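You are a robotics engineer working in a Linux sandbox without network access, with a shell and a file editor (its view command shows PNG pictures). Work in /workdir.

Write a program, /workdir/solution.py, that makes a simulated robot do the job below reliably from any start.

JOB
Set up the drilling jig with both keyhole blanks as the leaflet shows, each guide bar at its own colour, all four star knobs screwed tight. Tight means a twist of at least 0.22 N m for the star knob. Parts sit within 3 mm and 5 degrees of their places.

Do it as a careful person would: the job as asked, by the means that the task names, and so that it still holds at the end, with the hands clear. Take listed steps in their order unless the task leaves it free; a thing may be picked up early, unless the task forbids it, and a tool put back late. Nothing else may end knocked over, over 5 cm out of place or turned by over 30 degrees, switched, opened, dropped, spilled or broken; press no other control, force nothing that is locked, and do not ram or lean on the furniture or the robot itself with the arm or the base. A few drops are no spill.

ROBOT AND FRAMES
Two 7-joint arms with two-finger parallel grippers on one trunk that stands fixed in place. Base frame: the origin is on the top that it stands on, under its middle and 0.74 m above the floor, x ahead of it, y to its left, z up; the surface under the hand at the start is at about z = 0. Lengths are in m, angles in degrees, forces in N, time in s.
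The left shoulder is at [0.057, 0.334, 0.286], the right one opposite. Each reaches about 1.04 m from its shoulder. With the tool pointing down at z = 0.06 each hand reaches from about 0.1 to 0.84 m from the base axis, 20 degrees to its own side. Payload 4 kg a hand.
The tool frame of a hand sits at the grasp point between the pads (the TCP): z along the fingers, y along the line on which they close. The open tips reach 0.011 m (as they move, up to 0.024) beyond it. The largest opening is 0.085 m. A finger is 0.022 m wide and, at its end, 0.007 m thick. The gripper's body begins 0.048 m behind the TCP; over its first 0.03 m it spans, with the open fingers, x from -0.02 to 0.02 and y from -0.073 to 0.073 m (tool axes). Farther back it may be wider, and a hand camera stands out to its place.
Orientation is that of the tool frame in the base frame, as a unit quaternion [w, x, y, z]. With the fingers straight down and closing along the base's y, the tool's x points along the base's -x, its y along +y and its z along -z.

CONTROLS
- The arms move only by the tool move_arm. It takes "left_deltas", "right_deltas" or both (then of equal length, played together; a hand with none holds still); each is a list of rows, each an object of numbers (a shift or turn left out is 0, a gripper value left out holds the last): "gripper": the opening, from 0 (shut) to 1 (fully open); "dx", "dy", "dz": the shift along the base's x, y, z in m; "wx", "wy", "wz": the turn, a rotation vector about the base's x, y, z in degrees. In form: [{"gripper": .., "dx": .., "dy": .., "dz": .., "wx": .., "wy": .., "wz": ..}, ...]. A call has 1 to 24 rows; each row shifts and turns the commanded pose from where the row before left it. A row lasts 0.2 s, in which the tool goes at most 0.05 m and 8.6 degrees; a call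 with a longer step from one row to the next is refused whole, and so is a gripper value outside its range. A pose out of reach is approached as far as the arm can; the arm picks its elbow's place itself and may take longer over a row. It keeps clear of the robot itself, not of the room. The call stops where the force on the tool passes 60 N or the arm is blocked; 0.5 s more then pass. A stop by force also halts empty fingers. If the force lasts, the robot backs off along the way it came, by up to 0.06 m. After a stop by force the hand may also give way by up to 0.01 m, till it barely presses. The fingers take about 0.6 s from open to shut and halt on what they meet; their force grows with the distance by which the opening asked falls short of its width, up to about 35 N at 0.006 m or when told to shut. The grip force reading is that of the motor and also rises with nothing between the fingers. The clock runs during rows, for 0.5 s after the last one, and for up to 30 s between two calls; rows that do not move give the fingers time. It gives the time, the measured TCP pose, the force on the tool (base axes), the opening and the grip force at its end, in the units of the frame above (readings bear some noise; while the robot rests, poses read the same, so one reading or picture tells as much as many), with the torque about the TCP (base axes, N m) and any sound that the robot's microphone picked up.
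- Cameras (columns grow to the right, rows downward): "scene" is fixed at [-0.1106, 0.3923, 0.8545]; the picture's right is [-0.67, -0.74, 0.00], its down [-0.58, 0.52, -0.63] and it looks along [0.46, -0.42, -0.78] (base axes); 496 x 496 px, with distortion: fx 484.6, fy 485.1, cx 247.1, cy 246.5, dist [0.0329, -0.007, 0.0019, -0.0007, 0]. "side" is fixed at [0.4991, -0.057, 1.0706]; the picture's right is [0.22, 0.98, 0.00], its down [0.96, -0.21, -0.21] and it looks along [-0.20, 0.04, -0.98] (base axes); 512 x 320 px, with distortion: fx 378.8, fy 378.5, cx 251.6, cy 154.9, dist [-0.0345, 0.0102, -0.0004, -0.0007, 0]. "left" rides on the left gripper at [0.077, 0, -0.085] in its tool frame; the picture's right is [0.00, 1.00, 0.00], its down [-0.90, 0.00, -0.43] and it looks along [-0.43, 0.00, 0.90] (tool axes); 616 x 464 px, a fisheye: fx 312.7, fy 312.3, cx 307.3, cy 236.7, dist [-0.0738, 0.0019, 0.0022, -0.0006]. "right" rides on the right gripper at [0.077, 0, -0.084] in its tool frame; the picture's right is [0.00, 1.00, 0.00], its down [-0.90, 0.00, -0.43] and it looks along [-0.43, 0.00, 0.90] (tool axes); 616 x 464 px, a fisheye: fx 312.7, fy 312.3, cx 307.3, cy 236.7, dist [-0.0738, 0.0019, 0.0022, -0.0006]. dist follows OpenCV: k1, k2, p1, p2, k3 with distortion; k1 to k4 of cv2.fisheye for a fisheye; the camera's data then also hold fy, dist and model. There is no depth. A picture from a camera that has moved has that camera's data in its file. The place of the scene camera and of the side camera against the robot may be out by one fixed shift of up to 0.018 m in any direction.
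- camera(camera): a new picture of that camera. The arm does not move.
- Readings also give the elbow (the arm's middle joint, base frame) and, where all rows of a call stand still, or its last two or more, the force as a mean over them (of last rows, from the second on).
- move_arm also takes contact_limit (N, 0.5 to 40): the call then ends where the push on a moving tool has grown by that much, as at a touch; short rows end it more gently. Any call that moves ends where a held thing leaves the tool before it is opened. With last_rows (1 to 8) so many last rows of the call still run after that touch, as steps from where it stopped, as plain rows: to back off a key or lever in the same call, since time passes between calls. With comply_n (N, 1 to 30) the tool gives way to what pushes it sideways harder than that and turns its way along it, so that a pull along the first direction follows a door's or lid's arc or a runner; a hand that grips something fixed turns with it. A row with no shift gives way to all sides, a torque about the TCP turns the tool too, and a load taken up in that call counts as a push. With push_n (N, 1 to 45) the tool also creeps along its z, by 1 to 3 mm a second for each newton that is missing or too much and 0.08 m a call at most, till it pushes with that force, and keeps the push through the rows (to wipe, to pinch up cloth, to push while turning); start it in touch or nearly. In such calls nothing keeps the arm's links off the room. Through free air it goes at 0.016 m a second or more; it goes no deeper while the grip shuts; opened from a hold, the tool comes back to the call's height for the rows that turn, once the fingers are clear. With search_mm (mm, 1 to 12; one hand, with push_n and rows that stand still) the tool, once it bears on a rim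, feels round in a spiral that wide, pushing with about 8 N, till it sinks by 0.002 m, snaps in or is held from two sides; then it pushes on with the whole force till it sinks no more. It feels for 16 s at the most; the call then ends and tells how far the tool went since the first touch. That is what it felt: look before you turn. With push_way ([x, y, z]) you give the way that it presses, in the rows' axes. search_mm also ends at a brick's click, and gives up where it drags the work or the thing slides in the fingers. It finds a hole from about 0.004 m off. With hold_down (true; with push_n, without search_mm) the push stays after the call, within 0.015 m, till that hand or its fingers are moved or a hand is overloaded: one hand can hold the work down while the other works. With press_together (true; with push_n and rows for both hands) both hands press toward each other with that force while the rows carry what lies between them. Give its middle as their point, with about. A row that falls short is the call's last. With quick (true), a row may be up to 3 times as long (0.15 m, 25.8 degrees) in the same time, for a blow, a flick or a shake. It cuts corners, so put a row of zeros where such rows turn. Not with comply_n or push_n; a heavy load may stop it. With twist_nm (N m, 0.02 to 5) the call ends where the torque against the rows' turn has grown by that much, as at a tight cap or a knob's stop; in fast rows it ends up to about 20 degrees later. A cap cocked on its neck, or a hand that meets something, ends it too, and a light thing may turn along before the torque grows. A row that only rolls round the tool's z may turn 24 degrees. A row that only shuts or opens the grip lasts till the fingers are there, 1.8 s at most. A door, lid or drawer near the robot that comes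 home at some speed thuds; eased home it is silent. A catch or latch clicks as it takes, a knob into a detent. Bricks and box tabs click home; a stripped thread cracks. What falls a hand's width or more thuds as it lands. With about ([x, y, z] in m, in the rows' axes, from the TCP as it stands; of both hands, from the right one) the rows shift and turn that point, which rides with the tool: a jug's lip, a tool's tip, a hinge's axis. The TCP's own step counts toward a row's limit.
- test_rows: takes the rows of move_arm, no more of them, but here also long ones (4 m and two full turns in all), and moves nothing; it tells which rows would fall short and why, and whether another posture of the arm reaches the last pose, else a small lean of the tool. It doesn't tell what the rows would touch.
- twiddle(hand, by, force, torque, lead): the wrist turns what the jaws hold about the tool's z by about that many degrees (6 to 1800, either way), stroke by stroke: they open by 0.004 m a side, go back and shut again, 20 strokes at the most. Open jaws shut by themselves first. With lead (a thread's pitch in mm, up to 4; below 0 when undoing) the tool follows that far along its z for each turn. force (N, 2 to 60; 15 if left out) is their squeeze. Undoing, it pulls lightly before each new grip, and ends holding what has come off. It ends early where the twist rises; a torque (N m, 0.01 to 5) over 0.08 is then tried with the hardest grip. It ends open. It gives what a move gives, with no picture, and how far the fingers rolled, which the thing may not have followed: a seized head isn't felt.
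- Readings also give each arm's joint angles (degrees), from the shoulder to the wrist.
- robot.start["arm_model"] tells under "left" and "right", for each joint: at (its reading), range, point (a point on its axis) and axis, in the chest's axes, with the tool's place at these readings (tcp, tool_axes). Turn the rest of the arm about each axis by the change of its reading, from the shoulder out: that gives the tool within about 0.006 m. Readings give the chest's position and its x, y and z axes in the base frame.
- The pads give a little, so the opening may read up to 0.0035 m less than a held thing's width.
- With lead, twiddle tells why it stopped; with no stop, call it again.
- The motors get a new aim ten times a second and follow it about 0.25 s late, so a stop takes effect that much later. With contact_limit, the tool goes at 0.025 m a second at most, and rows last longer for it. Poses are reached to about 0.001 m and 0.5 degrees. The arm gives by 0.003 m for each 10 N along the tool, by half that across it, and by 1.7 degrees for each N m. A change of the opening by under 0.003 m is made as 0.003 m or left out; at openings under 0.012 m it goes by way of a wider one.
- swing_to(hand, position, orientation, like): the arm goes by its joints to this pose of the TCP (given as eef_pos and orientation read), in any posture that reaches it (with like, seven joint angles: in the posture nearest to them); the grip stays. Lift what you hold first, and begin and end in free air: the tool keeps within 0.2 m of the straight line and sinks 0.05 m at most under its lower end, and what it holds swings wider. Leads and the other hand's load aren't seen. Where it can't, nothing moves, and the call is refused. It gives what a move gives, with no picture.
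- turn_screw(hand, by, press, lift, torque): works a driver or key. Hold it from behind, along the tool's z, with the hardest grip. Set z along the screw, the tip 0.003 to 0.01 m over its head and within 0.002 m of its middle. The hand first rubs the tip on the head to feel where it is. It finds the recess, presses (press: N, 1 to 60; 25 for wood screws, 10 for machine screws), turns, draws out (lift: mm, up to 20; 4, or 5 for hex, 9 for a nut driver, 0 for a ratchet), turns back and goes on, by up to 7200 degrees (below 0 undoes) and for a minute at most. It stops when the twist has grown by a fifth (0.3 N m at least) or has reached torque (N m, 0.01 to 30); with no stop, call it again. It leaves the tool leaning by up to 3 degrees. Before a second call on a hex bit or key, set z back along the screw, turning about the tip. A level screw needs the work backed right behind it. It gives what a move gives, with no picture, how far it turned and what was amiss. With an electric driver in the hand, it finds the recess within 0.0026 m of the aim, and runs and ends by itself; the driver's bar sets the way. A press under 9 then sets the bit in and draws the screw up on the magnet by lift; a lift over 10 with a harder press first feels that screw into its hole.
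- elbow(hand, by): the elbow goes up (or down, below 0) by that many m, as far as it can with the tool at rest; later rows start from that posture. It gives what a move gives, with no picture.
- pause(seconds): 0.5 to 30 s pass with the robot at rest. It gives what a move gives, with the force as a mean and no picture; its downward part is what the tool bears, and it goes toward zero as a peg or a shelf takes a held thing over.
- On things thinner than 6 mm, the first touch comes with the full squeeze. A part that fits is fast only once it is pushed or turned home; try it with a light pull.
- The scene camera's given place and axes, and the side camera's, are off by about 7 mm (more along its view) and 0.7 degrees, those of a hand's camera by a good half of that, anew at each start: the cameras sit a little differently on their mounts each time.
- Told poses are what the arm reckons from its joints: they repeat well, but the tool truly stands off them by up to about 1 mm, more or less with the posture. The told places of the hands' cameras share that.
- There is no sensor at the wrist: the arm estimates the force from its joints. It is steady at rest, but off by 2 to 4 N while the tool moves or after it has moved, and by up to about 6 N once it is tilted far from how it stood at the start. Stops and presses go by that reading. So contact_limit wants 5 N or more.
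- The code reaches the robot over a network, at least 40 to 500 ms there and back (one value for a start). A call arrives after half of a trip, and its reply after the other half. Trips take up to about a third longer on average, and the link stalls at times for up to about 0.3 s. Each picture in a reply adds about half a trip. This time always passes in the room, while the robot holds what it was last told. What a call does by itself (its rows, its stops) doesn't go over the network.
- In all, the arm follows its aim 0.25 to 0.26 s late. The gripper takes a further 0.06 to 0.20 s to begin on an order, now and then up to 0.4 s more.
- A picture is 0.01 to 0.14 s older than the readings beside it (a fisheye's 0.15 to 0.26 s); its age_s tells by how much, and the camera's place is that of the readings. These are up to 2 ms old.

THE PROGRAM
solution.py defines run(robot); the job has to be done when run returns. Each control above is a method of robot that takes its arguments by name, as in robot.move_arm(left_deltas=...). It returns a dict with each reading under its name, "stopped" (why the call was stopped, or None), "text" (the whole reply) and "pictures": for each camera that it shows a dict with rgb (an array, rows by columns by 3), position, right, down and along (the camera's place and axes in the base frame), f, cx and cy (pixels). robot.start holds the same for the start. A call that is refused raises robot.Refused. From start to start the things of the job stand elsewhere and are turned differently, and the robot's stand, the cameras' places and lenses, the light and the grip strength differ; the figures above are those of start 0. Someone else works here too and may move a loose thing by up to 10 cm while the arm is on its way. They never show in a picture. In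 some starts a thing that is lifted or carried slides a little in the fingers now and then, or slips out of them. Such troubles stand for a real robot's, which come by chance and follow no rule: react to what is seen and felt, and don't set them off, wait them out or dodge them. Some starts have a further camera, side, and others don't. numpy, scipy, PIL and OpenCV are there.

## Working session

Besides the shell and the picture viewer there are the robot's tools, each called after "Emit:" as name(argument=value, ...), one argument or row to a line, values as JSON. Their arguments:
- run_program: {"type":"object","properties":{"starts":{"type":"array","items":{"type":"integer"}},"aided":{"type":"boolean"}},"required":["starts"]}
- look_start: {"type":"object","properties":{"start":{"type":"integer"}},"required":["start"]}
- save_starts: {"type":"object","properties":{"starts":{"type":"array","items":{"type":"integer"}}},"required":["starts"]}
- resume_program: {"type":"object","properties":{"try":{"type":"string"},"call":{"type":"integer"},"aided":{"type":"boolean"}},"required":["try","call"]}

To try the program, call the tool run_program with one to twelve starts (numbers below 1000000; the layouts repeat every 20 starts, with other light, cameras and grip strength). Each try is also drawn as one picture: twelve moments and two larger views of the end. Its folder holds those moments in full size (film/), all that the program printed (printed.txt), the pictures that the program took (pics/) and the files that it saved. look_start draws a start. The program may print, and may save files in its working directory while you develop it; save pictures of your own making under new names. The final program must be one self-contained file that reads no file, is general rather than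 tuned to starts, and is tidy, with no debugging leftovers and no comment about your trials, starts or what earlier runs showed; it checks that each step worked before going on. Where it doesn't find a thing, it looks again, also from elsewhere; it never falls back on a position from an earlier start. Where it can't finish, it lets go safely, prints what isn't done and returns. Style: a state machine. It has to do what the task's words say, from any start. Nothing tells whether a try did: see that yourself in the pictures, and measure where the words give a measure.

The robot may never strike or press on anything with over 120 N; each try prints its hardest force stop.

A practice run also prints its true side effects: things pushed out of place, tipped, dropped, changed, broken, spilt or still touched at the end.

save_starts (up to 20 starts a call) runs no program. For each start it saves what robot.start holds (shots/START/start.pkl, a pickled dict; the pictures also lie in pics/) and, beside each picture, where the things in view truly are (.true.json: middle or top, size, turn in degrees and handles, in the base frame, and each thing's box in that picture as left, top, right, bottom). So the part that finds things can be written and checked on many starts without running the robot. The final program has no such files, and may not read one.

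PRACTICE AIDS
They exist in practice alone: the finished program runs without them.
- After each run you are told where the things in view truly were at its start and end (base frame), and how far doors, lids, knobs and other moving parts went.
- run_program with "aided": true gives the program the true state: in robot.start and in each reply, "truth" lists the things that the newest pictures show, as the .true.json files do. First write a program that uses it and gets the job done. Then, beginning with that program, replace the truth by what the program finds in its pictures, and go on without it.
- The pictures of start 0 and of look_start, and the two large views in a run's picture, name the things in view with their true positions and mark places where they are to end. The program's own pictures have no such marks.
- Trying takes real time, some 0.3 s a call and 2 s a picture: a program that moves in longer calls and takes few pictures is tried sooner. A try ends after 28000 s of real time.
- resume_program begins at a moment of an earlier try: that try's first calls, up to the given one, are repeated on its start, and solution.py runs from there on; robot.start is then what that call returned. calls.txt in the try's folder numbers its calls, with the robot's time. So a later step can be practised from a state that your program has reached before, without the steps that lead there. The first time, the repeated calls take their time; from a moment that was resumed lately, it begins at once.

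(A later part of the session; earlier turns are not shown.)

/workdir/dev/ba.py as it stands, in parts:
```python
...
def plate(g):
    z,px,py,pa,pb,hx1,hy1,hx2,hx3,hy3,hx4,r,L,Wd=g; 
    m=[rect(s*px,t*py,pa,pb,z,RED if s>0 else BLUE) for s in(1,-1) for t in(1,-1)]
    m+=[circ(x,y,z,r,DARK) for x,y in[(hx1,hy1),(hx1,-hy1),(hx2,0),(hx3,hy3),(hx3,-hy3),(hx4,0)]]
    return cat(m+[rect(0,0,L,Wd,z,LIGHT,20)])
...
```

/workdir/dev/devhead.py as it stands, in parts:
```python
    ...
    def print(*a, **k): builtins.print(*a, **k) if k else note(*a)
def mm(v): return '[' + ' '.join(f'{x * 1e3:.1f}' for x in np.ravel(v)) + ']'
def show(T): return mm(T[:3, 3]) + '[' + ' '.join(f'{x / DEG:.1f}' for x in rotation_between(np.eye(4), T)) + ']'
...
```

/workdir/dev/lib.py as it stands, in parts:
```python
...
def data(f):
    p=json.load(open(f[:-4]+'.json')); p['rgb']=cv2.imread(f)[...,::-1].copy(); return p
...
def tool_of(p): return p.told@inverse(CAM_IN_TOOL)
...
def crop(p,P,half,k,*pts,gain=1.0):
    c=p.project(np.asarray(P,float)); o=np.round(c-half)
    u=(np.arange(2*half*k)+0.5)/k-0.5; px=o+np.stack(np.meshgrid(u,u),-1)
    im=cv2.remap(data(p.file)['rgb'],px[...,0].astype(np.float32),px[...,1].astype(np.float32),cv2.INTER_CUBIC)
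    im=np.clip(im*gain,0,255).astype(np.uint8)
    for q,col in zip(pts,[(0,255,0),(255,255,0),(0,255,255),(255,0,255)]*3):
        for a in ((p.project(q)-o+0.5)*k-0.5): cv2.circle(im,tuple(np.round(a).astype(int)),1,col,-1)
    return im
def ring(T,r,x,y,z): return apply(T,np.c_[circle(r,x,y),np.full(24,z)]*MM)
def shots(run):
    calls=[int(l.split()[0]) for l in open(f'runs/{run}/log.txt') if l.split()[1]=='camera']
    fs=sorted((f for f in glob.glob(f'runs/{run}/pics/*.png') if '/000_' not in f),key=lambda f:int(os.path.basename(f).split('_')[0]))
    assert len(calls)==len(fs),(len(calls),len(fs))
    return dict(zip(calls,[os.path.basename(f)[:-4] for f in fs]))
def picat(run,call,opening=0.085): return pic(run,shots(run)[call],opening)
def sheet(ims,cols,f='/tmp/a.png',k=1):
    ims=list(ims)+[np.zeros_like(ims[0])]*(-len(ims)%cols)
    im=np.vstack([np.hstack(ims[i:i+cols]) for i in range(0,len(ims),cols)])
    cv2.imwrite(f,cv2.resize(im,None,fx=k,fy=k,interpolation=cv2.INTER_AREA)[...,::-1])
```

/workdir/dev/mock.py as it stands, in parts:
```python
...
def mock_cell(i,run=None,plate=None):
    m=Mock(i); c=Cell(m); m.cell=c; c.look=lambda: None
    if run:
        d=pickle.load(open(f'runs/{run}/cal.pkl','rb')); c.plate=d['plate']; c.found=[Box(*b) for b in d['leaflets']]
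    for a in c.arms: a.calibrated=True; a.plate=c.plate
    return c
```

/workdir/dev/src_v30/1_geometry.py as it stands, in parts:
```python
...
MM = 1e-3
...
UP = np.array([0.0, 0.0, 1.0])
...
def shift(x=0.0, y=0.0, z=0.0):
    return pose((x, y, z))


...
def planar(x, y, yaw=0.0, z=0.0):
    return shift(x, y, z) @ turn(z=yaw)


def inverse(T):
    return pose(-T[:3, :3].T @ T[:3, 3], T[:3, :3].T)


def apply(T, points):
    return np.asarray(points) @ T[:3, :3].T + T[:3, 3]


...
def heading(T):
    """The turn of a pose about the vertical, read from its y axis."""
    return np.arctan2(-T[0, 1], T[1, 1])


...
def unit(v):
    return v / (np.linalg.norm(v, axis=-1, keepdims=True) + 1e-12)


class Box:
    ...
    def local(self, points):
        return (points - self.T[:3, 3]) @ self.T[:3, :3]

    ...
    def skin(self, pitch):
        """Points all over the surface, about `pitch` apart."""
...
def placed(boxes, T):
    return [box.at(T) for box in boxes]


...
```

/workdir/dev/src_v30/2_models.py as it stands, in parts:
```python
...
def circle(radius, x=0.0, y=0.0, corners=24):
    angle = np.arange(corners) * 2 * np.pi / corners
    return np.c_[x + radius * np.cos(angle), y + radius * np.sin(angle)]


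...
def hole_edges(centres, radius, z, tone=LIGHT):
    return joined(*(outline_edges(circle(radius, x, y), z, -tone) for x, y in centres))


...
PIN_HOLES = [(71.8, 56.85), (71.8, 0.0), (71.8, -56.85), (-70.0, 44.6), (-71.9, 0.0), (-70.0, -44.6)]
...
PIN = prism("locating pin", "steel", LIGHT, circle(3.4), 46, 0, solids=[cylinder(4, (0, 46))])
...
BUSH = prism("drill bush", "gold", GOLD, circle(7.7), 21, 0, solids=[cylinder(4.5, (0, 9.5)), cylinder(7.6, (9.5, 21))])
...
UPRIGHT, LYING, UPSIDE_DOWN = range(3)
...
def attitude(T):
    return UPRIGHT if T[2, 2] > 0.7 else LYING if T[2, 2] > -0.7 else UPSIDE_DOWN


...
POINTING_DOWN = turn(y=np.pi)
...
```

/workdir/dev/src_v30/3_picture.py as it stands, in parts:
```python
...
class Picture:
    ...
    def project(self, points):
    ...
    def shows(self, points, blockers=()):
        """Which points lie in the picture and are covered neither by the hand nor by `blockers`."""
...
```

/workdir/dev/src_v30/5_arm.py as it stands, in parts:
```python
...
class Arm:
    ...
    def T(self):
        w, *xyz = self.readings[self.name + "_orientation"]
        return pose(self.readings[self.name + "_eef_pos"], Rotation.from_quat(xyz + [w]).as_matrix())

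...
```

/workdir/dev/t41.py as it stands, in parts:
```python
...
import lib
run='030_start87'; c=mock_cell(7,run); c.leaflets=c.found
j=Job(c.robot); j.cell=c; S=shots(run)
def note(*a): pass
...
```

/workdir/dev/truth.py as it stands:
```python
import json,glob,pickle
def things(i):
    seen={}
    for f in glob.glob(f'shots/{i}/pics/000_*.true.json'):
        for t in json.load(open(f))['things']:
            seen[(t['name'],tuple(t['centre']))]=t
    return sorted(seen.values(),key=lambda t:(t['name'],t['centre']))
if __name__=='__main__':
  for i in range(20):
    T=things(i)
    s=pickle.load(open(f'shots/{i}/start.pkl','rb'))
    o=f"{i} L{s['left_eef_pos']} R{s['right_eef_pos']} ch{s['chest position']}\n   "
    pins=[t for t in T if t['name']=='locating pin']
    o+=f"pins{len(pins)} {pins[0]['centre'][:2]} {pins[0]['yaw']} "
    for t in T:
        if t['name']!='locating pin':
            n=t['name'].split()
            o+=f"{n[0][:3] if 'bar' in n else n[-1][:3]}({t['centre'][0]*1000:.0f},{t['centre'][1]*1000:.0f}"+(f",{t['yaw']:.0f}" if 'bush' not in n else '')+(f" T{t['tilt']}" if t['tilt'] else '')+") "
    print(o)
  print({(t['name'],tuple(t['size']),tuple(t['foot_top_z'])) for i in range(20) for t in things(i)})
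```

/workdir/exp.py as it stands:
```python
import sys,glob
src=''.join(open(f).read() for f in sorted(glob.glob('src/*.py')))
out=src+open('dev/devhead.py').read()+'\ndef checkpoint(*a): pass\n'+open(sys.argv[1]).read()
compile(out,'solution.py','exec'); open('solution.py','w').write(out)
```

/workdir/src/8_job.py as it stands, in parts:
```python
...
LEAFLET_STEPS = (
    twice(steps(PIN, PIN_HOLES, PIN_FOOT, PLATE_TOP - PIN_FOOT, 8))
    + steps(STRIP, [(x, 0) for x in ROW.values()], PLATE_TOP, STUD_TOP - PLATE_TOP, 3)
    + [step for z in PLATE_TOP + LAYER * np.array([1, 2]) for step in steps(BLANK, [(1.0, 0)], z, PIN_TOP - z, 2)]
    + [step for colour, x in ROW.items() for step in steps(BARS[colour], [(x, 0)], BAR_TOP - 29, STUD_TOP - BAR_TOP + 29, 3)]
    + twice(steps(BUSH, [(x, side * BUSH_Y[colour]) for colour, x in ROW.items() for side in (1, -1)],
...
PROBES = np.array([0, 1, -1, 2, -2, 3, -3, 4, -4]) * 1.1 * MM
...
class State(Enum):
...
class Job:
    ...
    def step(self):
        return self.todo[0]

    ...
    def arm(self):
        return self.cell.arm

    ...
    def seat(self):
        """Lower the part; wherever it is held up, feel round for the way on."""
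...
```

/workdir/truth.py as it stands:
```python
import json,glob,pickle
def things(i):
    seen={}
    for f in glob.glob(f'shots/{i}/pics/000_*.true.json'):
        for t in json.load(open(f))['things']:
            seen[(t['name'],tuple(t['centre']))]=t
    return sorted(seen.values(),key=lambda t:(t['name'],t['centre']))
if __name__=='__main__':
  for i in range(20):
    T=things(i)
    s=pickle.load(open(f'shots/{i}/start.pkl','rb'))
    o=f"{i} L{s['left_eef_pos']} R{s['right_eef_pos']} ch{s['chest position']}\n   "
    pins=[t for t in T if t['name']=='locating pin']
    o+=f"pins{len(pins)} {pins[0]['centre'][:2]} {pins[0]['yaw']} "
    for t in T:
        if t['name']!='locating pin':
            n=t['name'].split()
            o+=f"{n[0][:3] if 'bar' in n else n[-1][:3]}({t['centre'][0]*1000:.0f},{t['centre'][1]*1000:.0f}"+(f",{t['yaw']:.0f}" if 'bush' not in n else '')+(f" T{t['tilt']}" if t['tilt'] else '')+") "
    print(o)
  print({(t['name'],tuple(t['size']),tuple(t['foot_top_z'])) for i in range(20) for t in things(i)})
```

```bash
cd /workdir; cut -c1-140 runs/031_start80/notes.txt
```

```text
== 12 drill bush call 419
   drill bush [304.9 -213.1 0.0][0.0 0.0 -8.2] 1.12 1
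   plan right cost 4.8 grip [-6.2 0.0 37.4][0.0 -30.0 0.0]
   again [1.4 0.8 0.0][0.0 0.0 12.6] 0.99 1
   gripped 15.6 off [0.1 0.5 0.6][0.0 0.1 0.3]
dropping [492.9 408.7 106.3][92.2 77.5 -64.4] tilt 110.01258360355008
   drill bush [413.8 299.0 0.0][0.0 0.0 -8.2] 1.13 1
   plan right cost 4.6 grip [-6.2 0.0 37.4][0.0 -30.0 0.0]
   again [1.1 -0.1 0.0][0.0 0.0 9.8] 1.00 1
   gripped 15.6 off [-0.2 -0.9 0.1][0.2 0.4 -0.1]
dropping [407.6 281.8 107.0][74.7 89.2 -52.7] tilt 109.7212051152583
   drill bush [437.5 -312.0 0.0][0.0 0.0 0.0] 1.12 1
   plan right cost 4.5 grip [-6.2 0.0 37.4][0.0 -30.0 0.0]
   again [0.9 0.6 0.0][0.0 0.0 8.2] 0.93 1
   gripped 16.0 off [0.0 0.3 -0.5][0.1 -0.1 0.1]
dropping [154.0 257.0 108.2][75.0 89.5 -52.4] tilt 110.17262382673071
   drill bush [561.0 -273.2 0.0][0.0 0.0 4.9] 1.12 1
   plan right cost 4.5 grip [-6.2 0.0 37.4][0.0 -30.0 0.0]
   again [0.9 -0.0 0.0][0.0 0.0 -8.2] 0.97 1
   gripped 15.6 off [-0.1 -0.2 0.3][0.1 0.3 -0.3]
dropping [595.8 310.5 108.3][136.3 24.1 -96.0] tilt 109.69398695343416
   drill bush [423.6 216.8 7.6][-78.8 62.6 78.8] 0.94 1
   studied 3 [421.6 227.0 7.6] tilt 90 level 0.0 0.89
   plan left cost 6.3 grip [-20.3 -0.0 26.2][-99.3 -0.0 150.1]
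   again [0.0 0.4 -1.5][0.0 0.0 0.0] 0.98 1
   gripped 15.6 off [0.1 0.1 -0.5][-0.2 -0.1 0.2]
   at seat [1.0 0.0 -0.2] 0.94 90 open 15.6 call 579
   probe 0.0 [0.0 -0.2 8.9] F [-0.8 -1.6  0.5]
   probe 0.0 [0.0 -0.2 8.9] F [-0.8 -2.3  0. ]
   probe 1.1 [0.7 1.0 8.7] F [-1.  -3.6  0.5]
   probe 1.1 [0.5 1.3 8.6] F [-1.1 -2.5  0.5]
   probe -1.1 [0.2 -0.8 9.0] F [-0.5 -3.1  1.9]
   probe -1.1 [0.2 -0.5 9.0] F [ 0.  -2.2  1.4]
   probe 2.2 [-0.9 1.4 8.6] F [ 0.2 -3.2  0.5]
   probe 2.2 [-0.9 1.3 8.6] F [-0.2 -2.5  0.1]
   probe -2.2 [0.6 -1.8 8.9] F [ 1.2 -3.2  1.7]
   probe -2.2 [0.5 -1.8 8.9] F [ 0.5 -3.3  0.9]
   probe 3.3 [-0.3 3.2 8.5] F [-0.4 -2.4 -0.1]
   probe 3.3 [-0.4 3.3 8.4] F [-0.3 -1.9  1.1]
   probe -3.3 [0.1 -3.2 8.6] F [ 0. -2.  1.]
   probe -3.3 [0.1 -2.9 8.6] F [-0.3 -2.6  2.2]
   probe 4.4 [-0.1 3.8 8.3] F [-0.1 -2.2  0.3]
   probe 4.4 [0.0 3.7 8.3] F [-0.8 -2.3 -0.4]
   probe -4.4 [0.6 -3.7 8.7] F [ 0.  -2.2  1.1]
   probe -4.4 [0.6 -3.6 8.7] F [-0.6 -2.2  1.1]
   down [-0.1 -0.2 0.2] [0.3 -0.3 8.6] F [-0.9 -2.9  1.4]
   down [-0.2 -0.0 -0.0] [0.3 0.2 8.3] F [-0.6 -2.5  2.7]
   searched [-1.5 -0.1 0.1] [-2.3 -0.6 2.3] F [-0.2 -2.8  2.8]
   down [-1.8 -0.2 0.2] [-2.3 -0.5 2.2] F [-0.4 -2.5  2.3]
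   high 3.9
   felt -0.3 True
== 13 drill bush call 623
   drill bush [153.4 262.1 7.6][62.7 73.2 -62.7] 0.92 1
   studied 3 [154.5 252.0 7.6] tilt 90 level 0.0 0.85
   plan right cost 7.6 grip [-20.3 -0.0 28.2][-99.3 -0.0 150.1]
   again [0.0 0.4 -2.1][0.5 0.0 -0.0] 0.97 1
   gripped 15.6 off [-0.3 -0.2 0.1][0.1 -0.3 -0.1]
   at seat [0.2 -1.0 0.0] 0.92 36 open 15.6 call 661
   probe 0.0 [0.1 -0.5 8.6] F [-2.2  0.7  1.7]
   probe 0.0 [0.3 -0.6 8.5] F [-2.   0.9  1.6]
   probe 1.1 [-1.8 -0.0 8.5] F [-1.4  1.4  2.9]
   probe 1.1 [-1.9 -0.0 8.5] F [-1.7  1.1  2.8]
   probe -1.1 [1.3 -0.1 7.9] F [0.1 0.1 1. ]
   probe -1.1 [0.6 0.4 1.5] F [-0.4  1.4  3. ]
   felt -0.0 True
== 14 drill bush call 678
   drill bush [606.0 314.3 7.6][117.2 19.2 -117.2] 0.93 1
   studied 3 [596.4 310.9 7.6] tilt 90 level 0.0 0.89
   plan left cost 5.1 grip [-20.0 -0.0 26.7][-108.3 -0.0 143.8]
   again [0.0 -0.0 -1.2][-0.5 0.0 0.0] 0.97 1
   gripped 15.6 off [-0.0 -0.4 0.2][0.0 0.0 0.2]
   at seat [-1.1 0.1 -0.0] 1.00 35 open 15.6 call 712
   probe 0.0 [-0.1 -0.8 4.3] F [ 0.6 -2.3 -2.3]
   high 5.7
   high 1.5
   felt -0.7 True
== 15 drill bush call 724
   drill bush [495.5 413.3 7.6][77.2 63.8 -77.2] 0.87 1
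   studied 3 [493.9 403.2 7.6] tilt 90 level 0.0 0.87
   plan left cost 4.9 grip [-20.0 -0.0 26.7][-108.3 -0.0 143.8]
   again [0.0 -0.8 -1.1][0.0 0.0 0.0] 0.98 1
   gripped 15.6 off [-0.4 0.9 -0.2][0.0 0.1 -0.1]
   at seat [-0.8 0.8 0.4] 0.94 85 open 15.6 call 753
   probe 0.0 [-0.2 0.5 7.7] F [ 0.1 -1.4  0.7]
   probe 0.0 [-0.4 0.4 7.7] F [-0.2 -1.8 -0.1]
   probe 1.1 [-0.9 -0.1 7.7] F [ 0.8 -2.4  1.4]
   probe 1.1 [-1.1 -0.2 7.5] F [ 0.6 -2.7  1.7]
   probe -1.1 [1.5 -0.1 7.8] F [ 0.4 -1.7  0.2]
   probe -1.1 [1.4 -0.3 7.8] F [ 0.8 -2.2  1. ]
   probe 2.2 [-1.8 -0.6 7.7] F [ 1.2 -1.3  0.1]
   probe 2.2 [-2.0 -0.7 7.7] F [ 0.6 -2.1 -0.2]
   probe -2.2 [1.9 0.9 7.7] F [ 0.6 -1.6 -0.5]
   probe -2.2 [1.8 0.7 7.6] F [ 0.4 -1.9  0. ]
   probe 3.3 [-2.9 -1.0 7.6] F [ 0.4 -2.4 -0.3]
   probe 3.3 [-3.1 -1.1 7.6] F [ 0.  -1.6  0.1]
   probe -3.3 [3.2 1.8 7.6] F [ 0.2 -1.6  0.5]
   probe -3.3 [3.4 1.6 7.8] F [ 0.6 -1.8 -0.2]
   probe 4.4 [-4.0 -2.6 7.5] F [-0.8 -2.   1.2]
   probe 4.4 [-4.3 -2.7 7.5] F [-0.2 -2.   1. ]
   probe -4.4 [4.4 2.1 7.9] F [ 0.2 -2.1  0.8]
   probe -4.4 [4.2 2.1 7.9] F [ 0.8 -1.2  0.6]
   down [0.1 -0.1 0.1] [-0.6 0.2 7.5] F [-0.5 -1.9  0.4]
   down [0.2 -0.4 0.3] [0.0 -0.2 7.6] F [ 0.  -2.3  0.4]
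   searched [0.4 -1.8 -0.2] [-1.0 -2.4 -0.1] F [ 1.5 -2.1 -0.3]
   down [0.4 -1.9 -0.0] [-1.0 -2.5 -0.2] F [ 0.5 -1.8  3.7]
   high 2.3
   felt -0.3 True
== 16 drill bush call 795
   felt -0.1 True
== 16 drill bush call 799
   felt -0.2 True
== 16 drill bush call 803
   felt -0.0 True
```

```bash
cd /workdir; cp runs/029_start80/cal.pkl runs/031_start80/; cat > dev/t43.py <<'E'
import sys;sys.path.insert(0,'dev')
from lib import *
ims=[]
for run,n,k in (('031_start80',579,17),('031_start80',661,18),('031_start80',712,19),('031_start80',753,20)):
    p=picat(run,n,.0156); T=tool_of(p); s=LEAFLET_STEPS[k].seat[:3,3]/MM
    im=crop(p,apply(T,[0,0,0.03]),70,4,ring(p.plate,5.2,s[0],s[1],57),apply(T,np.c_[np.linspace(-.02,.02,9),np.zeros(9),np.full(9,.02)]),gain=1.3); cv2.putText(im,f"{run} {n} {p.file[-9:-4]} {show(T@POINTING_DOWN)}",(3,14),0,0.5,(0,255,0)); ims.append(im)
sheet(ims,2)
E
python3 dev/t43.py; dev/lg 031_start80 574 584 170;  dev/lg 031_start80 608 623 170
```

```text
574 t=1371.0 left: 5rows dz=100.1 -> [418.2 240.9 158.3] F [-1.0 -1.3 -1.1] open 0.0156 
575 t=1379.7 swing_to hand: left position: [0.354 0.014 0.158]  -> [353.8 13.9 158.6] F [0.2 -2.7 1.0] open 0.0156 
576 t=1381.1 left: 3rows dy=0.5 dz=-60.1 -> [353.7 14.8 97.8] F [-0.8 -2.4 0.5] open 0.0156 
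577 t=1382.5 left: 2rows dx=8.4 dy=41.3 dz=0.6 -> [362.1 56.5 99.3] F [-0.6 -2.6 0.6] open 0.0156 
579 camera left
580 t=1385.7 left: 2rows dx=1.0 dz=-9.4 -> [363.1 56.0 90.1] F [-0.7 -2.6 0.1] open 0.0156 
581 t=1387.4 left: 5rows dz=-18.7 contact_limit: 7 -> [363.1 55.9 82.9] F [-0.8 -1.6 0.5] open 0.0156 
582 t=1388.8 left: 3rows dz=-11.9 contact_limit: 7 -> [363.1 55.9 82.9] F [-0.8 -2.3 0.0] open 0.0156 
583 t=1390.0 left: 2rows dy=1.3 dz=6.6 -> [363.6 57.1 89.6] F [-0.5 -3.5 0.0] open 0.0156 
584 t=1391.7 left: 5rows dz=-18.6 contact_limit: 7 -> [363.8 57.1 82.7] F [-1.0 -3.6 0.5] open 0.0156 
608 t=1425.6 left: 1rows dx=0.5 dy=4.5 dz=2.0 -> [363.9 56.3 90.8] F [0.2 -2.8 -0.4] open 0.0156 
609 t=1427.4 left: 5rows dz=-19.6 contact_limit: 8 -> [363.4 55.8 82.6] F [-0.9 -2.9 1.4] open 0.0156 
610 t=1428.8 left: 3rows dz=-11.6 contact_limit: 8 -> [363.4 56.3 82.3] F [-0.6 -2.5 2.7] open 0.0156 
611 t=1433.9 left: 2rows push_n: 12 push_way: [0 0 -1] search_mm: 4 -> [360.8 55.5 76.3] F [-0.2 -2.8 2.8] open 0.0156 
612 t=1435.4 left: 2rows dz=-5.3 contact_limit: 8 -> [360.8 55.6 76.2] F [-0.4 -2.5 2.3] open 0.0156 
613 t=1437.2 left: 1rows g=0.24352941176470586 -> [360.6 55.7 76.4] F [-1.1 -2.5 1.4] open 0.0204 
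614 t=1438.8 left: 4rows dz=35.0 -> [360.7 55.6 111.0] F [-0.5 -3.7 -0.2] open 0.0204 
615 t=1445.3 left: 3rows dx=23.3 dy=-57.5 -> [384.3 -2.1 111.6] F [-0.2 -2.0 0.0] open 0.0204 
616 t=1446.3 left: 1rows dz=2.6 -> [384.1 -1.9 113.5] F [0.1 -2.2 0.1] open 0.0204 
617 t=1453.3 swing_to hand: left position: [0.38 -0.032 0.154]  -> [379.9 -32.6 153.9] F [0.0 -1.1 -0.2] open 0.0204 
618 t=1454.5 left: 2rows dz=-44.5 -> [380.3 -31.6 109.6] F [-0.6 -0.5 0.8] open 0.0204 
619 t=1456.1 left: 3rows dx=-18.4 dy=67.0 g=0.0 -> [361.9 35.8 109.6] F [-0.4 -1.4 0.6] open 0.0 
620 t=1458.2 left: 6rows dz=-21.1 contact_limit: 6 -> [362.2 35.2 96.3] F [-0.6 -1.5 1.4] open 0.0 
621 t=1461.0 left: 10rows push_n: 25 push_way: [0 0 -1] -> [362.5 35.1 92.1] F [-6.1 4.8 24.2] open 0.0 
622 t=1462.5 left: 3rows dz=25.0 -> [361.9 34.9 105.4] F [0.3 -0.8 0.0] open 0.0 
623 t=1463.7 left: 2rows dx=0.5 dz=10.6 -> [363.0 35.7 115.9] F [0.2 -1.2 -0.7] open 0.0 Traceback (most recent call last):
  File "/workdir/dev/t43.py", line 5, in <module>
    p=picat(run,n,.0156); T=tool_of(p); s=LEAFLET_STEPS[k].seat[:3,3]/MM
  File "/workdir/dev/lib.py", line 43, in picat
    def picat(run,call,opening=0.085): return pic(run,shots(run)[call],opening)
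                                                      ~~~~~^^^^^
  File "/workdir/dev/lib.py", line 41, in shots
    assert len(calls)==len(fs),(len(calls),len(fs))
           ^^^^^^^^^^^^^^^^^^^
AssertionError: (44, 45)
```

View /tmp/a.png

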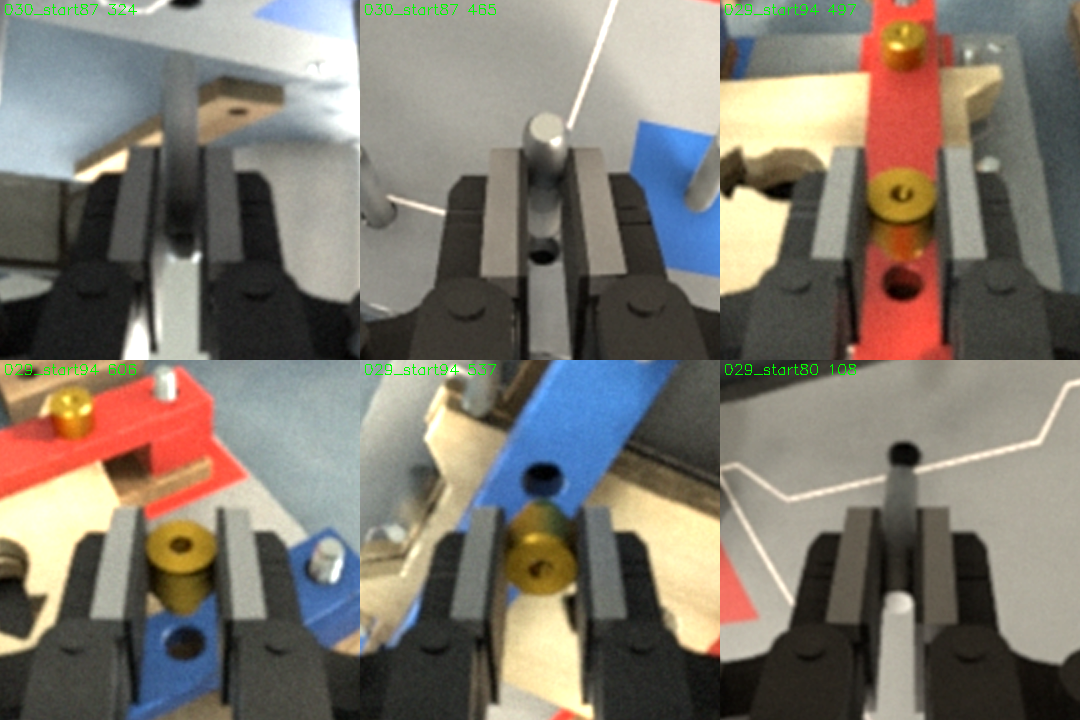

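```bash
cd /workdir; ls runs/031_start80/pics | sort -n | head -4; sed -i 's/    assert len(calls)==len(fs),(len(calls),len(fs))/    fs=fs[len(fs)-len(calls):]/' dev/lib.py; python3 dev/t43.py
```

```text
431_left.json
431_left.png
437_left.json
437_left.png
```

View /tmp/a.png

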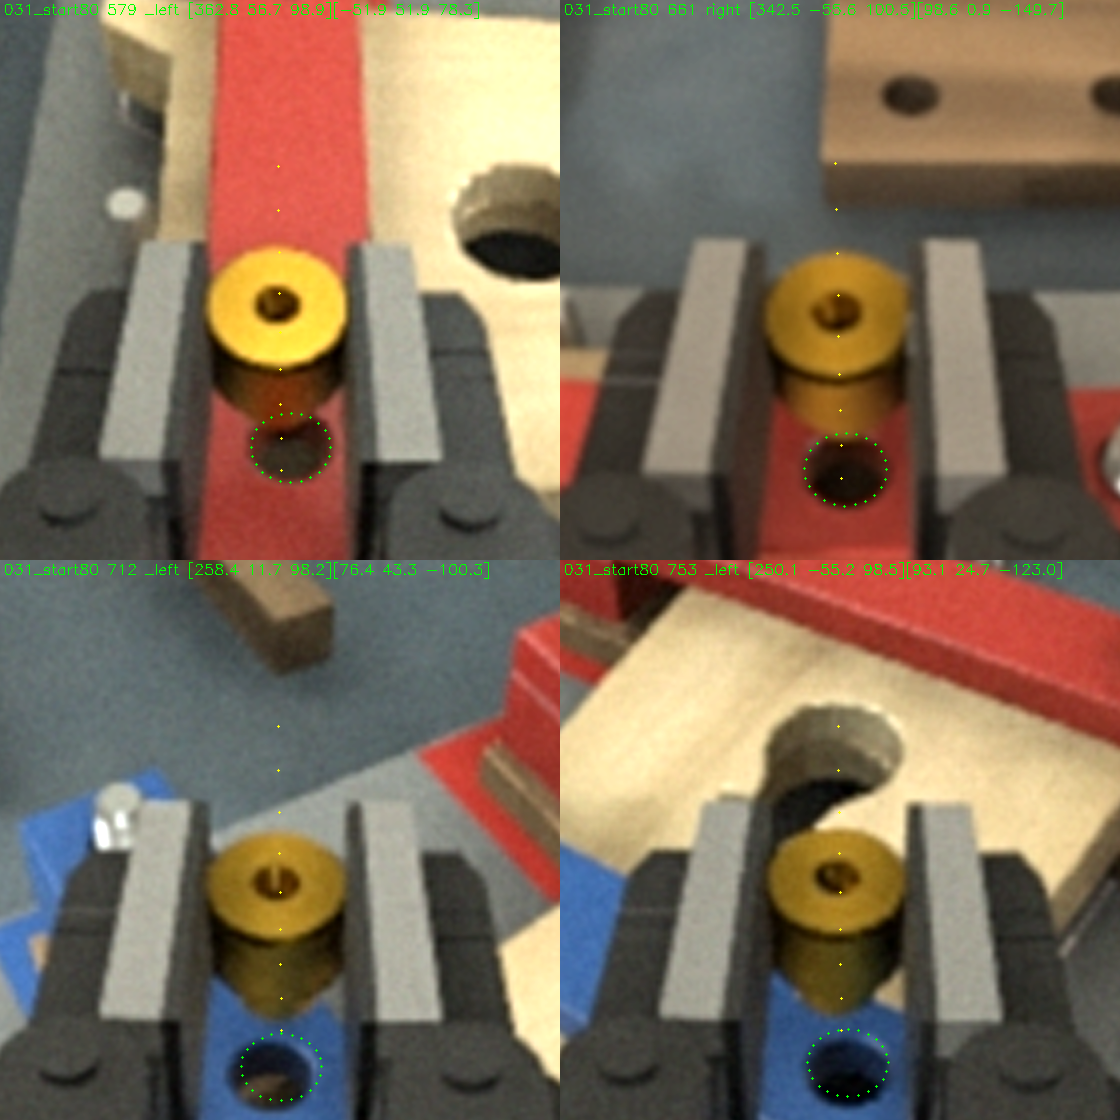

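```bash
cd /workdir; python3 - <<'E'
import sys; sys.path.insert(0,'dev'); from sub import sub
sub('8','''        seen = plate.pose if plate.score > 0.8 else arm.plate
        self.home = planar(*seen[:2, 3], heading(seen)) @ seat @ inverse(self.held)
        return State.PROBE if attitude(self.plan_made.source) == LYING else State.SEAT
''','''        if attitude(self.plan_made.source) == LYING:        # seen from so low, the hole itself is the surer mark
            mouth = shift(z=entry) @ arm.plate @ self.step.seat
            self.home = shift(*hole_offset(picture, mouth, BORES[kind], placed(self.load(), arm.T))) @ self.home
            return State.PROBE
        seen = plate.pose if plate.score > 0.8 else arm.plate
        self.home = planar(*seen[:2, 3], heading(seen)) @ seat @ inverse(self.held)
        return State.SEAT
''')
sub('4','''def find_pins(picture, block):''','''def hole_offset(picture, T, radius, blockers):
    """How far the mouth of a hole lies from T; nothing if too little of it shows."""
    fit = picture.fit(hole_edges([(0, 0)], radius, 0), T, [1.5 * MM] * 2 + [1e-5] * 4, (5, 3, 2), blockers)
    note(f"   hole {mm((fit.pose - T)[:3, 3])} {fit.score:.2f} {fit.count}")  # DEV
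    return (fit.pose - T)[:3, 3] * (fit.score > 0.6)


def find_pins(picture, block):''')
sub('2','''STAR = ''','''BORES = {PIN: PIN_BORE, BUSH: BUSH_BORE}
STAR = ''')
sub('2','''BUSH_Y = {"red": 45.2, "blue": 37.0}
''','''BUSH_Y = {"red": 45.2, "blue": 37.0}
PIN_BORE, BUSH_BORE = 4.05, 5.2     # the radii of the holes' mouths
''')
sub('2','hole_edges(PIN_HOLES, 4.05,','hole_edges(PIN_HOLES, PIN_BORE,')
sub('2',', 5.2, 29, unit(tone + 0.3',', BUSH_BORE, 29, unit(tone + 0.3')
E
cat > dev/t43.py <<'E'
import sys;sys.path.insert(0,'dev')
from lib import *
ims=[]
for run,n,k in (('031_start80',579,17),('031_start80',661,18),('031_start80',712,19),('031_start80',753,20),('029_start94',497,18),('029_start94',606,20),('030_start87',324,5),('030_start87',465,5),('029_start80',108,1)):
    st=LEAFLET_STEPS[k]; p=picat(run,n,.0156 if st.kind is BUSH else .008); T=tool_of(p); mouth=shift(z=st.entry)@p.plate@st.seat
    load=placed(st.kind.solids,shift(z=0.015)@mouth); d=hole_offset(p,mouth,BORES[st.kind],load)
    im=crop(p,mouth[:3,3],40,4,ring(shift(*d)@mouth,BORES[st.kind],0,0,0),gain=1.3); cv2.putText(im,f"{run} {n}",(3,14),0,0.5,(0,255,0)); ims.append(im)
sheet(ims,3)
E
python3 dev/t43.py
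```

```text
   hole [-0.1 -0.1 0.0] 0.93 14
   hole [-0.3 -0.2 -0.0] 0.93 14
   hole [-2.2 -0.6 0.0] 1.00 19
   hole [-1.4 -0.6 -0.0] 1.00 15
   hole [0.4 -0.5 0.0] 0.94 16
   hole [-0.2 -0.7 0.0] 0.92 13
   hole [-0.3 0.2 -0.0] 0.83 24
   hole [-0.5 -1.3 -0.0] 1.00 6
   hole [-0.2 -0.5 0.0] 0.94 17
```

View /tmp/a.png

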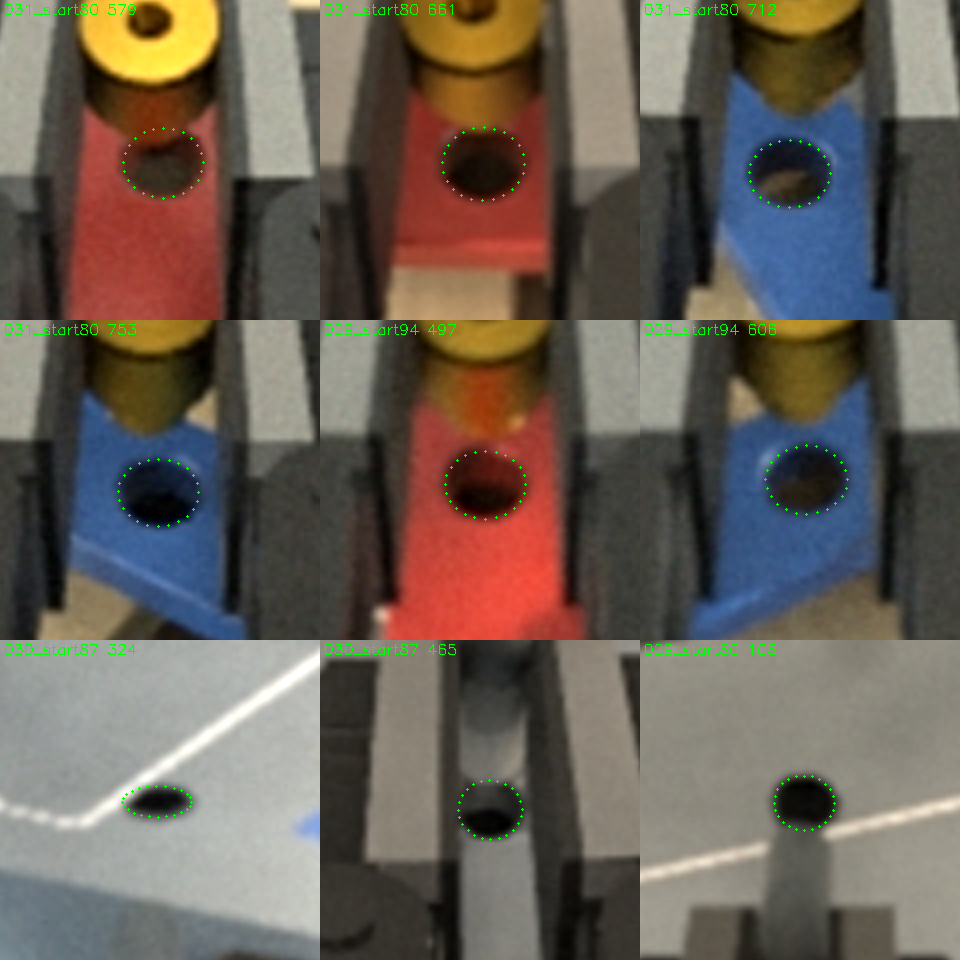

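```bash
cd /workdir; python3 - <<'E'
import sys; sys.path.insert(0,'dev'); from sub import sub
sub('8','''PROBES = np.array([0, 1, -1, 2, -2, 3, -3, 4, -4]) * 1.1 * MM
''','''PROBES = np.array([(0, 0), (1, 0), (-1, 0), (2, 0), (-2, 0), (0, 1), (0, -1), (3, 0), (-3, 0)]) * 1.1 * MM
''')
sub('8','''        along = unit(np.cross(self.home[:3, 1], UP))
        for offset in PROBES:
            over = shift(*(offset * along + (entry + 6 * MM) * UP)) @ self.home
''','''        across = self.home[:3, 1]
        for offset in PROBES @ [np.cross(across, UP), across]:
            over = shift(*offset[:2], entry + 6 * MM) @ self.home
''')
sub('8','''probe {offset * 1e3:.1f}''','''probe {mm(offset[:2])}''')
sub('8','''"""A part that was taken lying is held by little, and not surely placed along the pads: try a row of places."""''',
'''"""A part that was taken lying is held by little and would turn if dragged: tap for the hole, mainly along the pads."""''')
E
python3 dev/mk7.py 029_start82 00 5 80; python3 exp.py dev/e7.py
```

```text
69
```

Emit:
resume_program(
  try="runs/029_start82",
  call=69,
)

```text
start 82: the program ran to its end; ended at 1624 s after 723 calls; force stops 0; side effects: none; picture: runs/032_start82/film.png
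truly, at the start (base frame, m): locating pin middle [0.462, 0.211, 0.028], turned -90.0 degrees; locating pin middle [0.462, 0.175, 0.028], turned -90.0 degrees; locating pin middle [0.462, 0.139, 0.028], turned -90.0 degrees; locating pin middle [0.498, 0.211, 0.028], turned -90.0 degrees; locating pin middle [0.498, 0.175, 0.028], turned -90.0 degrees; locating pin middle [0.498, 0.139, 0.028], turned -90.0 degrees; backing strip middle [0.242, -0.192, 0.005], turned 78.0 degrees; keyhole blank middle [0.3, 0.283, 0.023], turned -90.0 degrees; blue guide bar middle [0.326, -0.197, 0.014], turned -78.0 degrees; drill bush middle [0.261, -0.055, 0.011], turned -104.0 degrees; drill bush middle [0.371, -0.036, 0.011], turned -130.0 degrees; backing strip middle [0.075, -0.17, 0.005], turned 132.0 degrees; keyhole blank middle [0.3, 0.407, 0.023], turned 90.0 degrees; red guide bar middle [0.399, -0.158, 0.014], turned -84.0 degrees; drill bush middle [0.171, -0.04, 0.011], turned 67.0 degrees; drill bush middle [0.435, 0.333, 0.011], turned -113.0 degrees
truly, at the end (base frame, m): locating pin middle [0.386, 0.09, 0.028], turned -143.0 degrees; locating pin middle [0.446, -0.317, 0.004], turned 50.0 degrees; locating pin middle [0.244, 0.134, 0.028], turned -92.0 degrees; locating pin middle [0.386, 0.033, 0.028], turned 2.0 degrees; locating pin middle [0.386, 0.147, 0.028], turned -91.0 degrees; locating pin middle [0.584, 0.33, 0.004], turned 130.0 degrees; backing strip middle [0.242, -0.192, 0.005], turned 78.0 degrees; keyhole blank middle [0.3, 0.283, 0.023], turned -90.0 degrees; blue guide bar middle [0.326, -0.197, 0.014], turned -78.0 degrees; drill bush middle [0.261, -0.055, 0.011], turned -104.0 degrees; drill bush middle [0.371, -0.036, 0.011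], turned -130.0 degrees; backing strip middle [0.075, -0.17, 0.005], turned 132.0 degrees; keyhole blank middle [0.3, 0.407, 0.023], turned 90.0 degrees; red guide bar middle [0.399, -0.158, 0.014], turned -84.0 degrees; drill bush middle [0.171, -0.04, 0.011], turned 67.0 degrees; drill bush middle [0.435, 0.333, 0.011], turned -113.0 degrees
```

```bash
cd /workdir; cp runs/029_start82/cal.pkl runs/032_start82/; awk '/^   locating pin/{ if ($(NF-1)<0.6) next } {print}' runs/032_start82/notes.txt | cut -c1-130 | grep -v -E 'again|gripped|pin block'
```

```text
== 0 locating pin call 103
   plan left cost 4.4 grip [-6.2 0.0 54.4][0.0 -30.0 0.0]
dropping [332.8 -271.4 84.1][-93.9 34.1 111.3] tilt 80.23590195747047
   plan left cost 4.4 grip [-6.2 0.0 54.4][0.0 -30.0 0.0]
dropping [479.5 -345.7 84.8][-93.4 34.5 111.6] tilt 79.93650442593263
   plan left cost 4.5 grip [-6.2 0.0 54.4][0.0 -30.0 0.0]
dropping [539.7 -155.1 85.6][-105.6 18.4 125.1] tilt 80.3299957836351
   plan left cost 4.3 grip [-6.2 0.0 54.4][0.0 -30.0 0.0]
dropping [363.0 -80.4 83.9][-105.4 18.6 125.4] tilt 80.13609567172372
   plan left cost 4.3 grip [-6.2 0.0 54.4][0.0 -30.0 0.0]
dropping [579.8 421.5 83.7][93.3 33.7 -111.8] tilt 79.66339168624155
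   plan right cost 0.0 grip [-0.0 0.0 52.1][0.0 -0.0 0.0]
   at seat [0.2 -0.3 0.3] 0.96 209 open 8.0 call 264
   down [-0.2 -0.2 0.0] [0.4 0.5 -0.3] F [ 0.  -0.6  5.9]
   felt -0.2 True
== 1 locating pin call 271
   locating pin [351.4 -75.7 3.7][-116.9 19.6 116.9] 1.09 1
   studied 3 [330.3 -68.8 4.0] tilt 90 level 0.3 0.97
   plan right cost 3.0 grip [-24.1 -0.0 42.5][-90.0 -0.0 155.9]
   at seat [0.5 -0.7 0.1] 0.98 98 open 8.0 call 304
   hole [0.7 0.0 0.0] 0.88 8
   probe [0.0 0.0] [0.4 -0.0 11.7] F [-0.2  0.6  1. ]
   probe [0.0 0.0] [0.3 -0.3 0.5] F [-0.6  0.4  3.4]
   felt -0.3 False
== 2 locating pin call 314
   locating pin [519.7 -145.2 3.7][-117.5 18.7 117.5] 0.91 1
   studied 3 [498.7 -138.3 4.4] tilt 90 level 0.7 0.83
   plan right cost 4.5 grip [-24.1 -0.0 42.5][-90.0 -0.0 155.9]
   at seat [-0.5 0.2 0.3] 0.99 307 open 8.0 call 343
   hole [0.0 -0.1 -0.0] 1.00 8
   probe [0.0 0.0] [-0.1 0.6 0.8] F [-0.7  0.   1.6]
   felt -0.2 True
== 3 locating pin call 352
   locating pin [554.8 399.4 3.7][104.1 37.9 -104.1] 1.02 1
   studied 3 [537.4 385.2 3.7] tilt 90 level 0.0 0.96
   plan left cost 4.0 grip [-22.5 0.0 47.5][0.0 -45.0 0.0]
PICK: the locating pin isn't where it was
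   recover call 377 at [518.9 368.9 75.8][54.3 20.1 -130.8] open 16.1
   locating pin [602.0 344.9 3.7][103.0 39.2 -103.0] 1.05 1
   locating pin [601.7 344.3 3.7][103.6 38.5 -103.6] 1.05 1
   studied 3 [584.2 329.3 3.7] tilt 90 level 0.0 1.05
MAKE_ROOM: no hand can take the locating pin from where it is
   recover call 403 at [649.9 375.0 141.0][-24.3 16.9 108.2] open 85.1
   locating pin [602.0 344.3 3.7][103.6 38.5 -103.6] 1.06 1
   locating pin [160.2 -282.2 3.7][-88.2 54.7 88.2] 1.00 1
   studied 3 [150.0 -261.6 4.1] tilt 90 level 0.4 0.93
   plan left cost 10.7 grip [-22.5 0.0 33.5][0.0 -45.0 0.0] relay to [115.9 -17.2 0.0][0.0 0.0 120.0]
   set down [0.5 0.2 -1.4]
   locating pin [116.5 -18.7 0.0][0.0 0.0 -2.0] 0.75 1
   studied 3 [116.5 -18.1 22.7] tilt 0 level -0.3 0.74
   plan left cost 1.5 grip [1.9 0.0 53.7][0.0 10.0 0.0]
   at seat [0.0 0.2 -0.3] 0.95 191 open 8.0 call 481
   down [0.1 0.3 0.0] [0.3 0.0 -0.2] F [-2.1  1.2  1.5]
   felt -0.2 True
== 4 locating pin call 488
   locating pin [459.4 -5.7 0.0][0.0 0.0 -0.7] 0.67 1
   locating pin [601.9 344.1 3.7][104.1 37.9 -104.1] 1.05 1
   studied 3 [584.2 329.3 3.7] tilt 90 level 0.0 1.05
MAKE_ROOM: no hand can take the locating pin from where it is
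   recover call 523 at [645.7 372.8 141.1][-25.4 16.2 113.1] open 84.9
   locating pin [602.0 344.6 3.7][103.6 38.5 -103.6] 1.05 1
   studied 3 [584.5 329.6 3.7] tilt 90 level 0.0 1.03
MAKE_ROOM: no hand can take the locating pin from where it is
   recover call 542 at [654.5 375.1 140.7][-22.9 17.5 103.9] open 84.9
   locating pin [601.4 344.0 3.7][103.6 38.5 -103.6] 1.03 1
   studied 3 [584.5 329.6 3.7] tilt 90 level 0.0 1.02
MAKE_ROOM: no hand can take the locating pin from where it is
   recover call 561 at [655.2 375.2 140.7][-22.9 17.8 102.5] open 84.9
   locating pin [601.6 344.1 3.7][104.1 37.9 -104.1] 1.04 1
   studied 3 [583.9 329.3 3.7] tilt 90 level 0.0 1.04
MAKE_ROOM: no hand can take the locating pin from where it is
   recover call 580 at [643.9 371.4 141.0][-25.7 15.4 115.6] open 84.9
   locating pin [601.7 344.3 3.7][103.6 38.5 -103.6] 1.05 1
   studied 3 [584.2 329.6 4.0] tilt 90 level 0.3 1.02
MAKE_ROOM: no hand can take the locating pin from where it is
   recover call 599 at [655.1 375.0 140.1][-23.0 17.7 103.0] open 84.9
   locating pin [601.7 344.3 3.7][103.6 38.5 -103.6] 1.07 1
   studied 3 [583.9 329.3 3.7] tilt 90 level 0.0 1.03
MAKE_ROOM: no hand can take the locating pin from where it is
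   recover call 618 at [643.9 371.4 140.8][-25.7 15.5 114.8] open 84.9
   locating pin [601.9 344.3 3.7][104.1 37.9 -104.1] 1.03 1
   studied 3 [584.2 329.5 3.7] tilt 90 level 0.0 1.03
MAKE_ROOM: no hand can take the locating pin from where it is
   recover call 637 at [646.1 371.6 140.4][-25.3 15.8 113.9] open 84.9
   locating pin [601.7 344.5 3.7][103.6 38.5 -103.6] 1.04 1
   studied 3 [584.2 329.5 3.7] tilt 90 level 0.0 1.04
MAKE_ROOM: no hand can take the locating pin from where it is
   recover call 656 at [645.9 372.9 141.0][-25.1 15.9 113.0] open 84.9
   locating pin [601.7 344.2 3.7][103.6 38.5 -103.6] 1.04 1
   studied 3 [584.2 329.5 4.0] tilt 90 level 0.3 1.03
MAKE_ROOM: no hand can take the locating pin from where it is
   recover call 675 at [656.4 376.0 140.4][-22.8 17.9 101.4] open 84.9
   locating pin [601.4 344.2 3.7][103.6 38.5 -103.6] 1.07 1
   studied 3 [583.9 329.2 3.7] tilt 90 level 0.0 1.05
MAKE_ROOM: no hand can take the locating pin from where it is
   recover call 694 at [647.8 373.6 140.3][-24.6 16.5 110.4] open 84.9
   locating pin [601.8 344.2 3.7][103.6 38.5 -103.6] 1.07 1
   studied 3 [584.3 329.5 3.7] tilt 90 level 0.0 1.05
MAKE_ROOM: no hand can take the locating pin from where it is
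   recover call 713 at [647.8 373.2 140.0][-24.8 15.8 111.3] open 84.9
   locating pin [601.8 344.8 3.7][103.6 38.5 -103.6] 1.03 1
   studied 3 [584.3 329.5 3.7] tilt 90 level 0.0 1.03
MAKE_ROOM: no hand can take the locating pin from where it is
   recover call 732 at [647.3 373.5 140.5][-24.9 15.8 111.8] open 84.9
   locating pin [601.5 344.2 3.7][103.6 38.5 -103.6] 1.03 1
   studied 3 [584.0 329.2 3.7] tilt 90 level 0.0 1.04
MAKE_ROOM: no hand can take the locating pin from where it is
   recover call 751 at [652.4 374.5 140.1][-23.7 17.0 105.7] open 84.9
   locating pin [601.5 344.5 3.7][103.6 38.5 -103.6] 1.08 1
   studied 3 [584.0 329.5 3.7] tilt 90 level 0.0 1.05
MAKE_ROOM: no hand can take the locating pin from where it is
   recover call 770 at [653.5 375.8 140.7][-23.3 17.6 103.8] open 84.9
   locating pin [601.8 344.5 3.7][103.6 38.5 -103.6] 1.07 1
   studied 3 [584.3 329.5 3.7] tilt 90 level 0.0 1.05
MAKE_ROOM: no hand can take the locating pin from where it is
   recover call 789 at [649.8 374.6 140.5][-24.1 16.5 108.9] open 84.9
Not done: locating pin, locating pin
```

```bash
cd /workdir; cat > dev/t44.py <<'E'
import sys;sys.path.insert(0,'dev')
from mock import *
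run='032_start82'; c=mock_cell(2,run); S=shots(run); ims=[]
print([n for n in S if 352<n<410], show(c.plate))
for b in c.found: print(show(b.T),mm(b.half))
for n in [n for n in S if 352<n<410][:6]:
    p=picat(run,n); im=data(p.file)['rgb'].copy()
    for b in c.found:
        for q in p.project(b.skin(0.01)[np.abs(b.local(b.skin(0.01))[:,2]-b.half[2])<1e-4]): cv2.circle(im,tuple(np.round(q).astype(int)),1,(255,0,0),-1)
    cv2.putText(im,str(n),(3,24),0,0.8,(0,255,0)); ims.append(im)
sheet(ims,3,k=0.75)
E
python3 dev/t44.py
```

```text
[362, 367, 372, 377, 383, 388, 393, 398, 403, 407] [313.4 90.4 0.0][0.0 0.0 0.3]
[677.0 -649.2 110.1][0.2 -61.0 0.3] [167.5 216.5 75.0]
[689.2 92.8 110.1][0.2 -61.0 0.3] [167.5 217.5 75.0]
```

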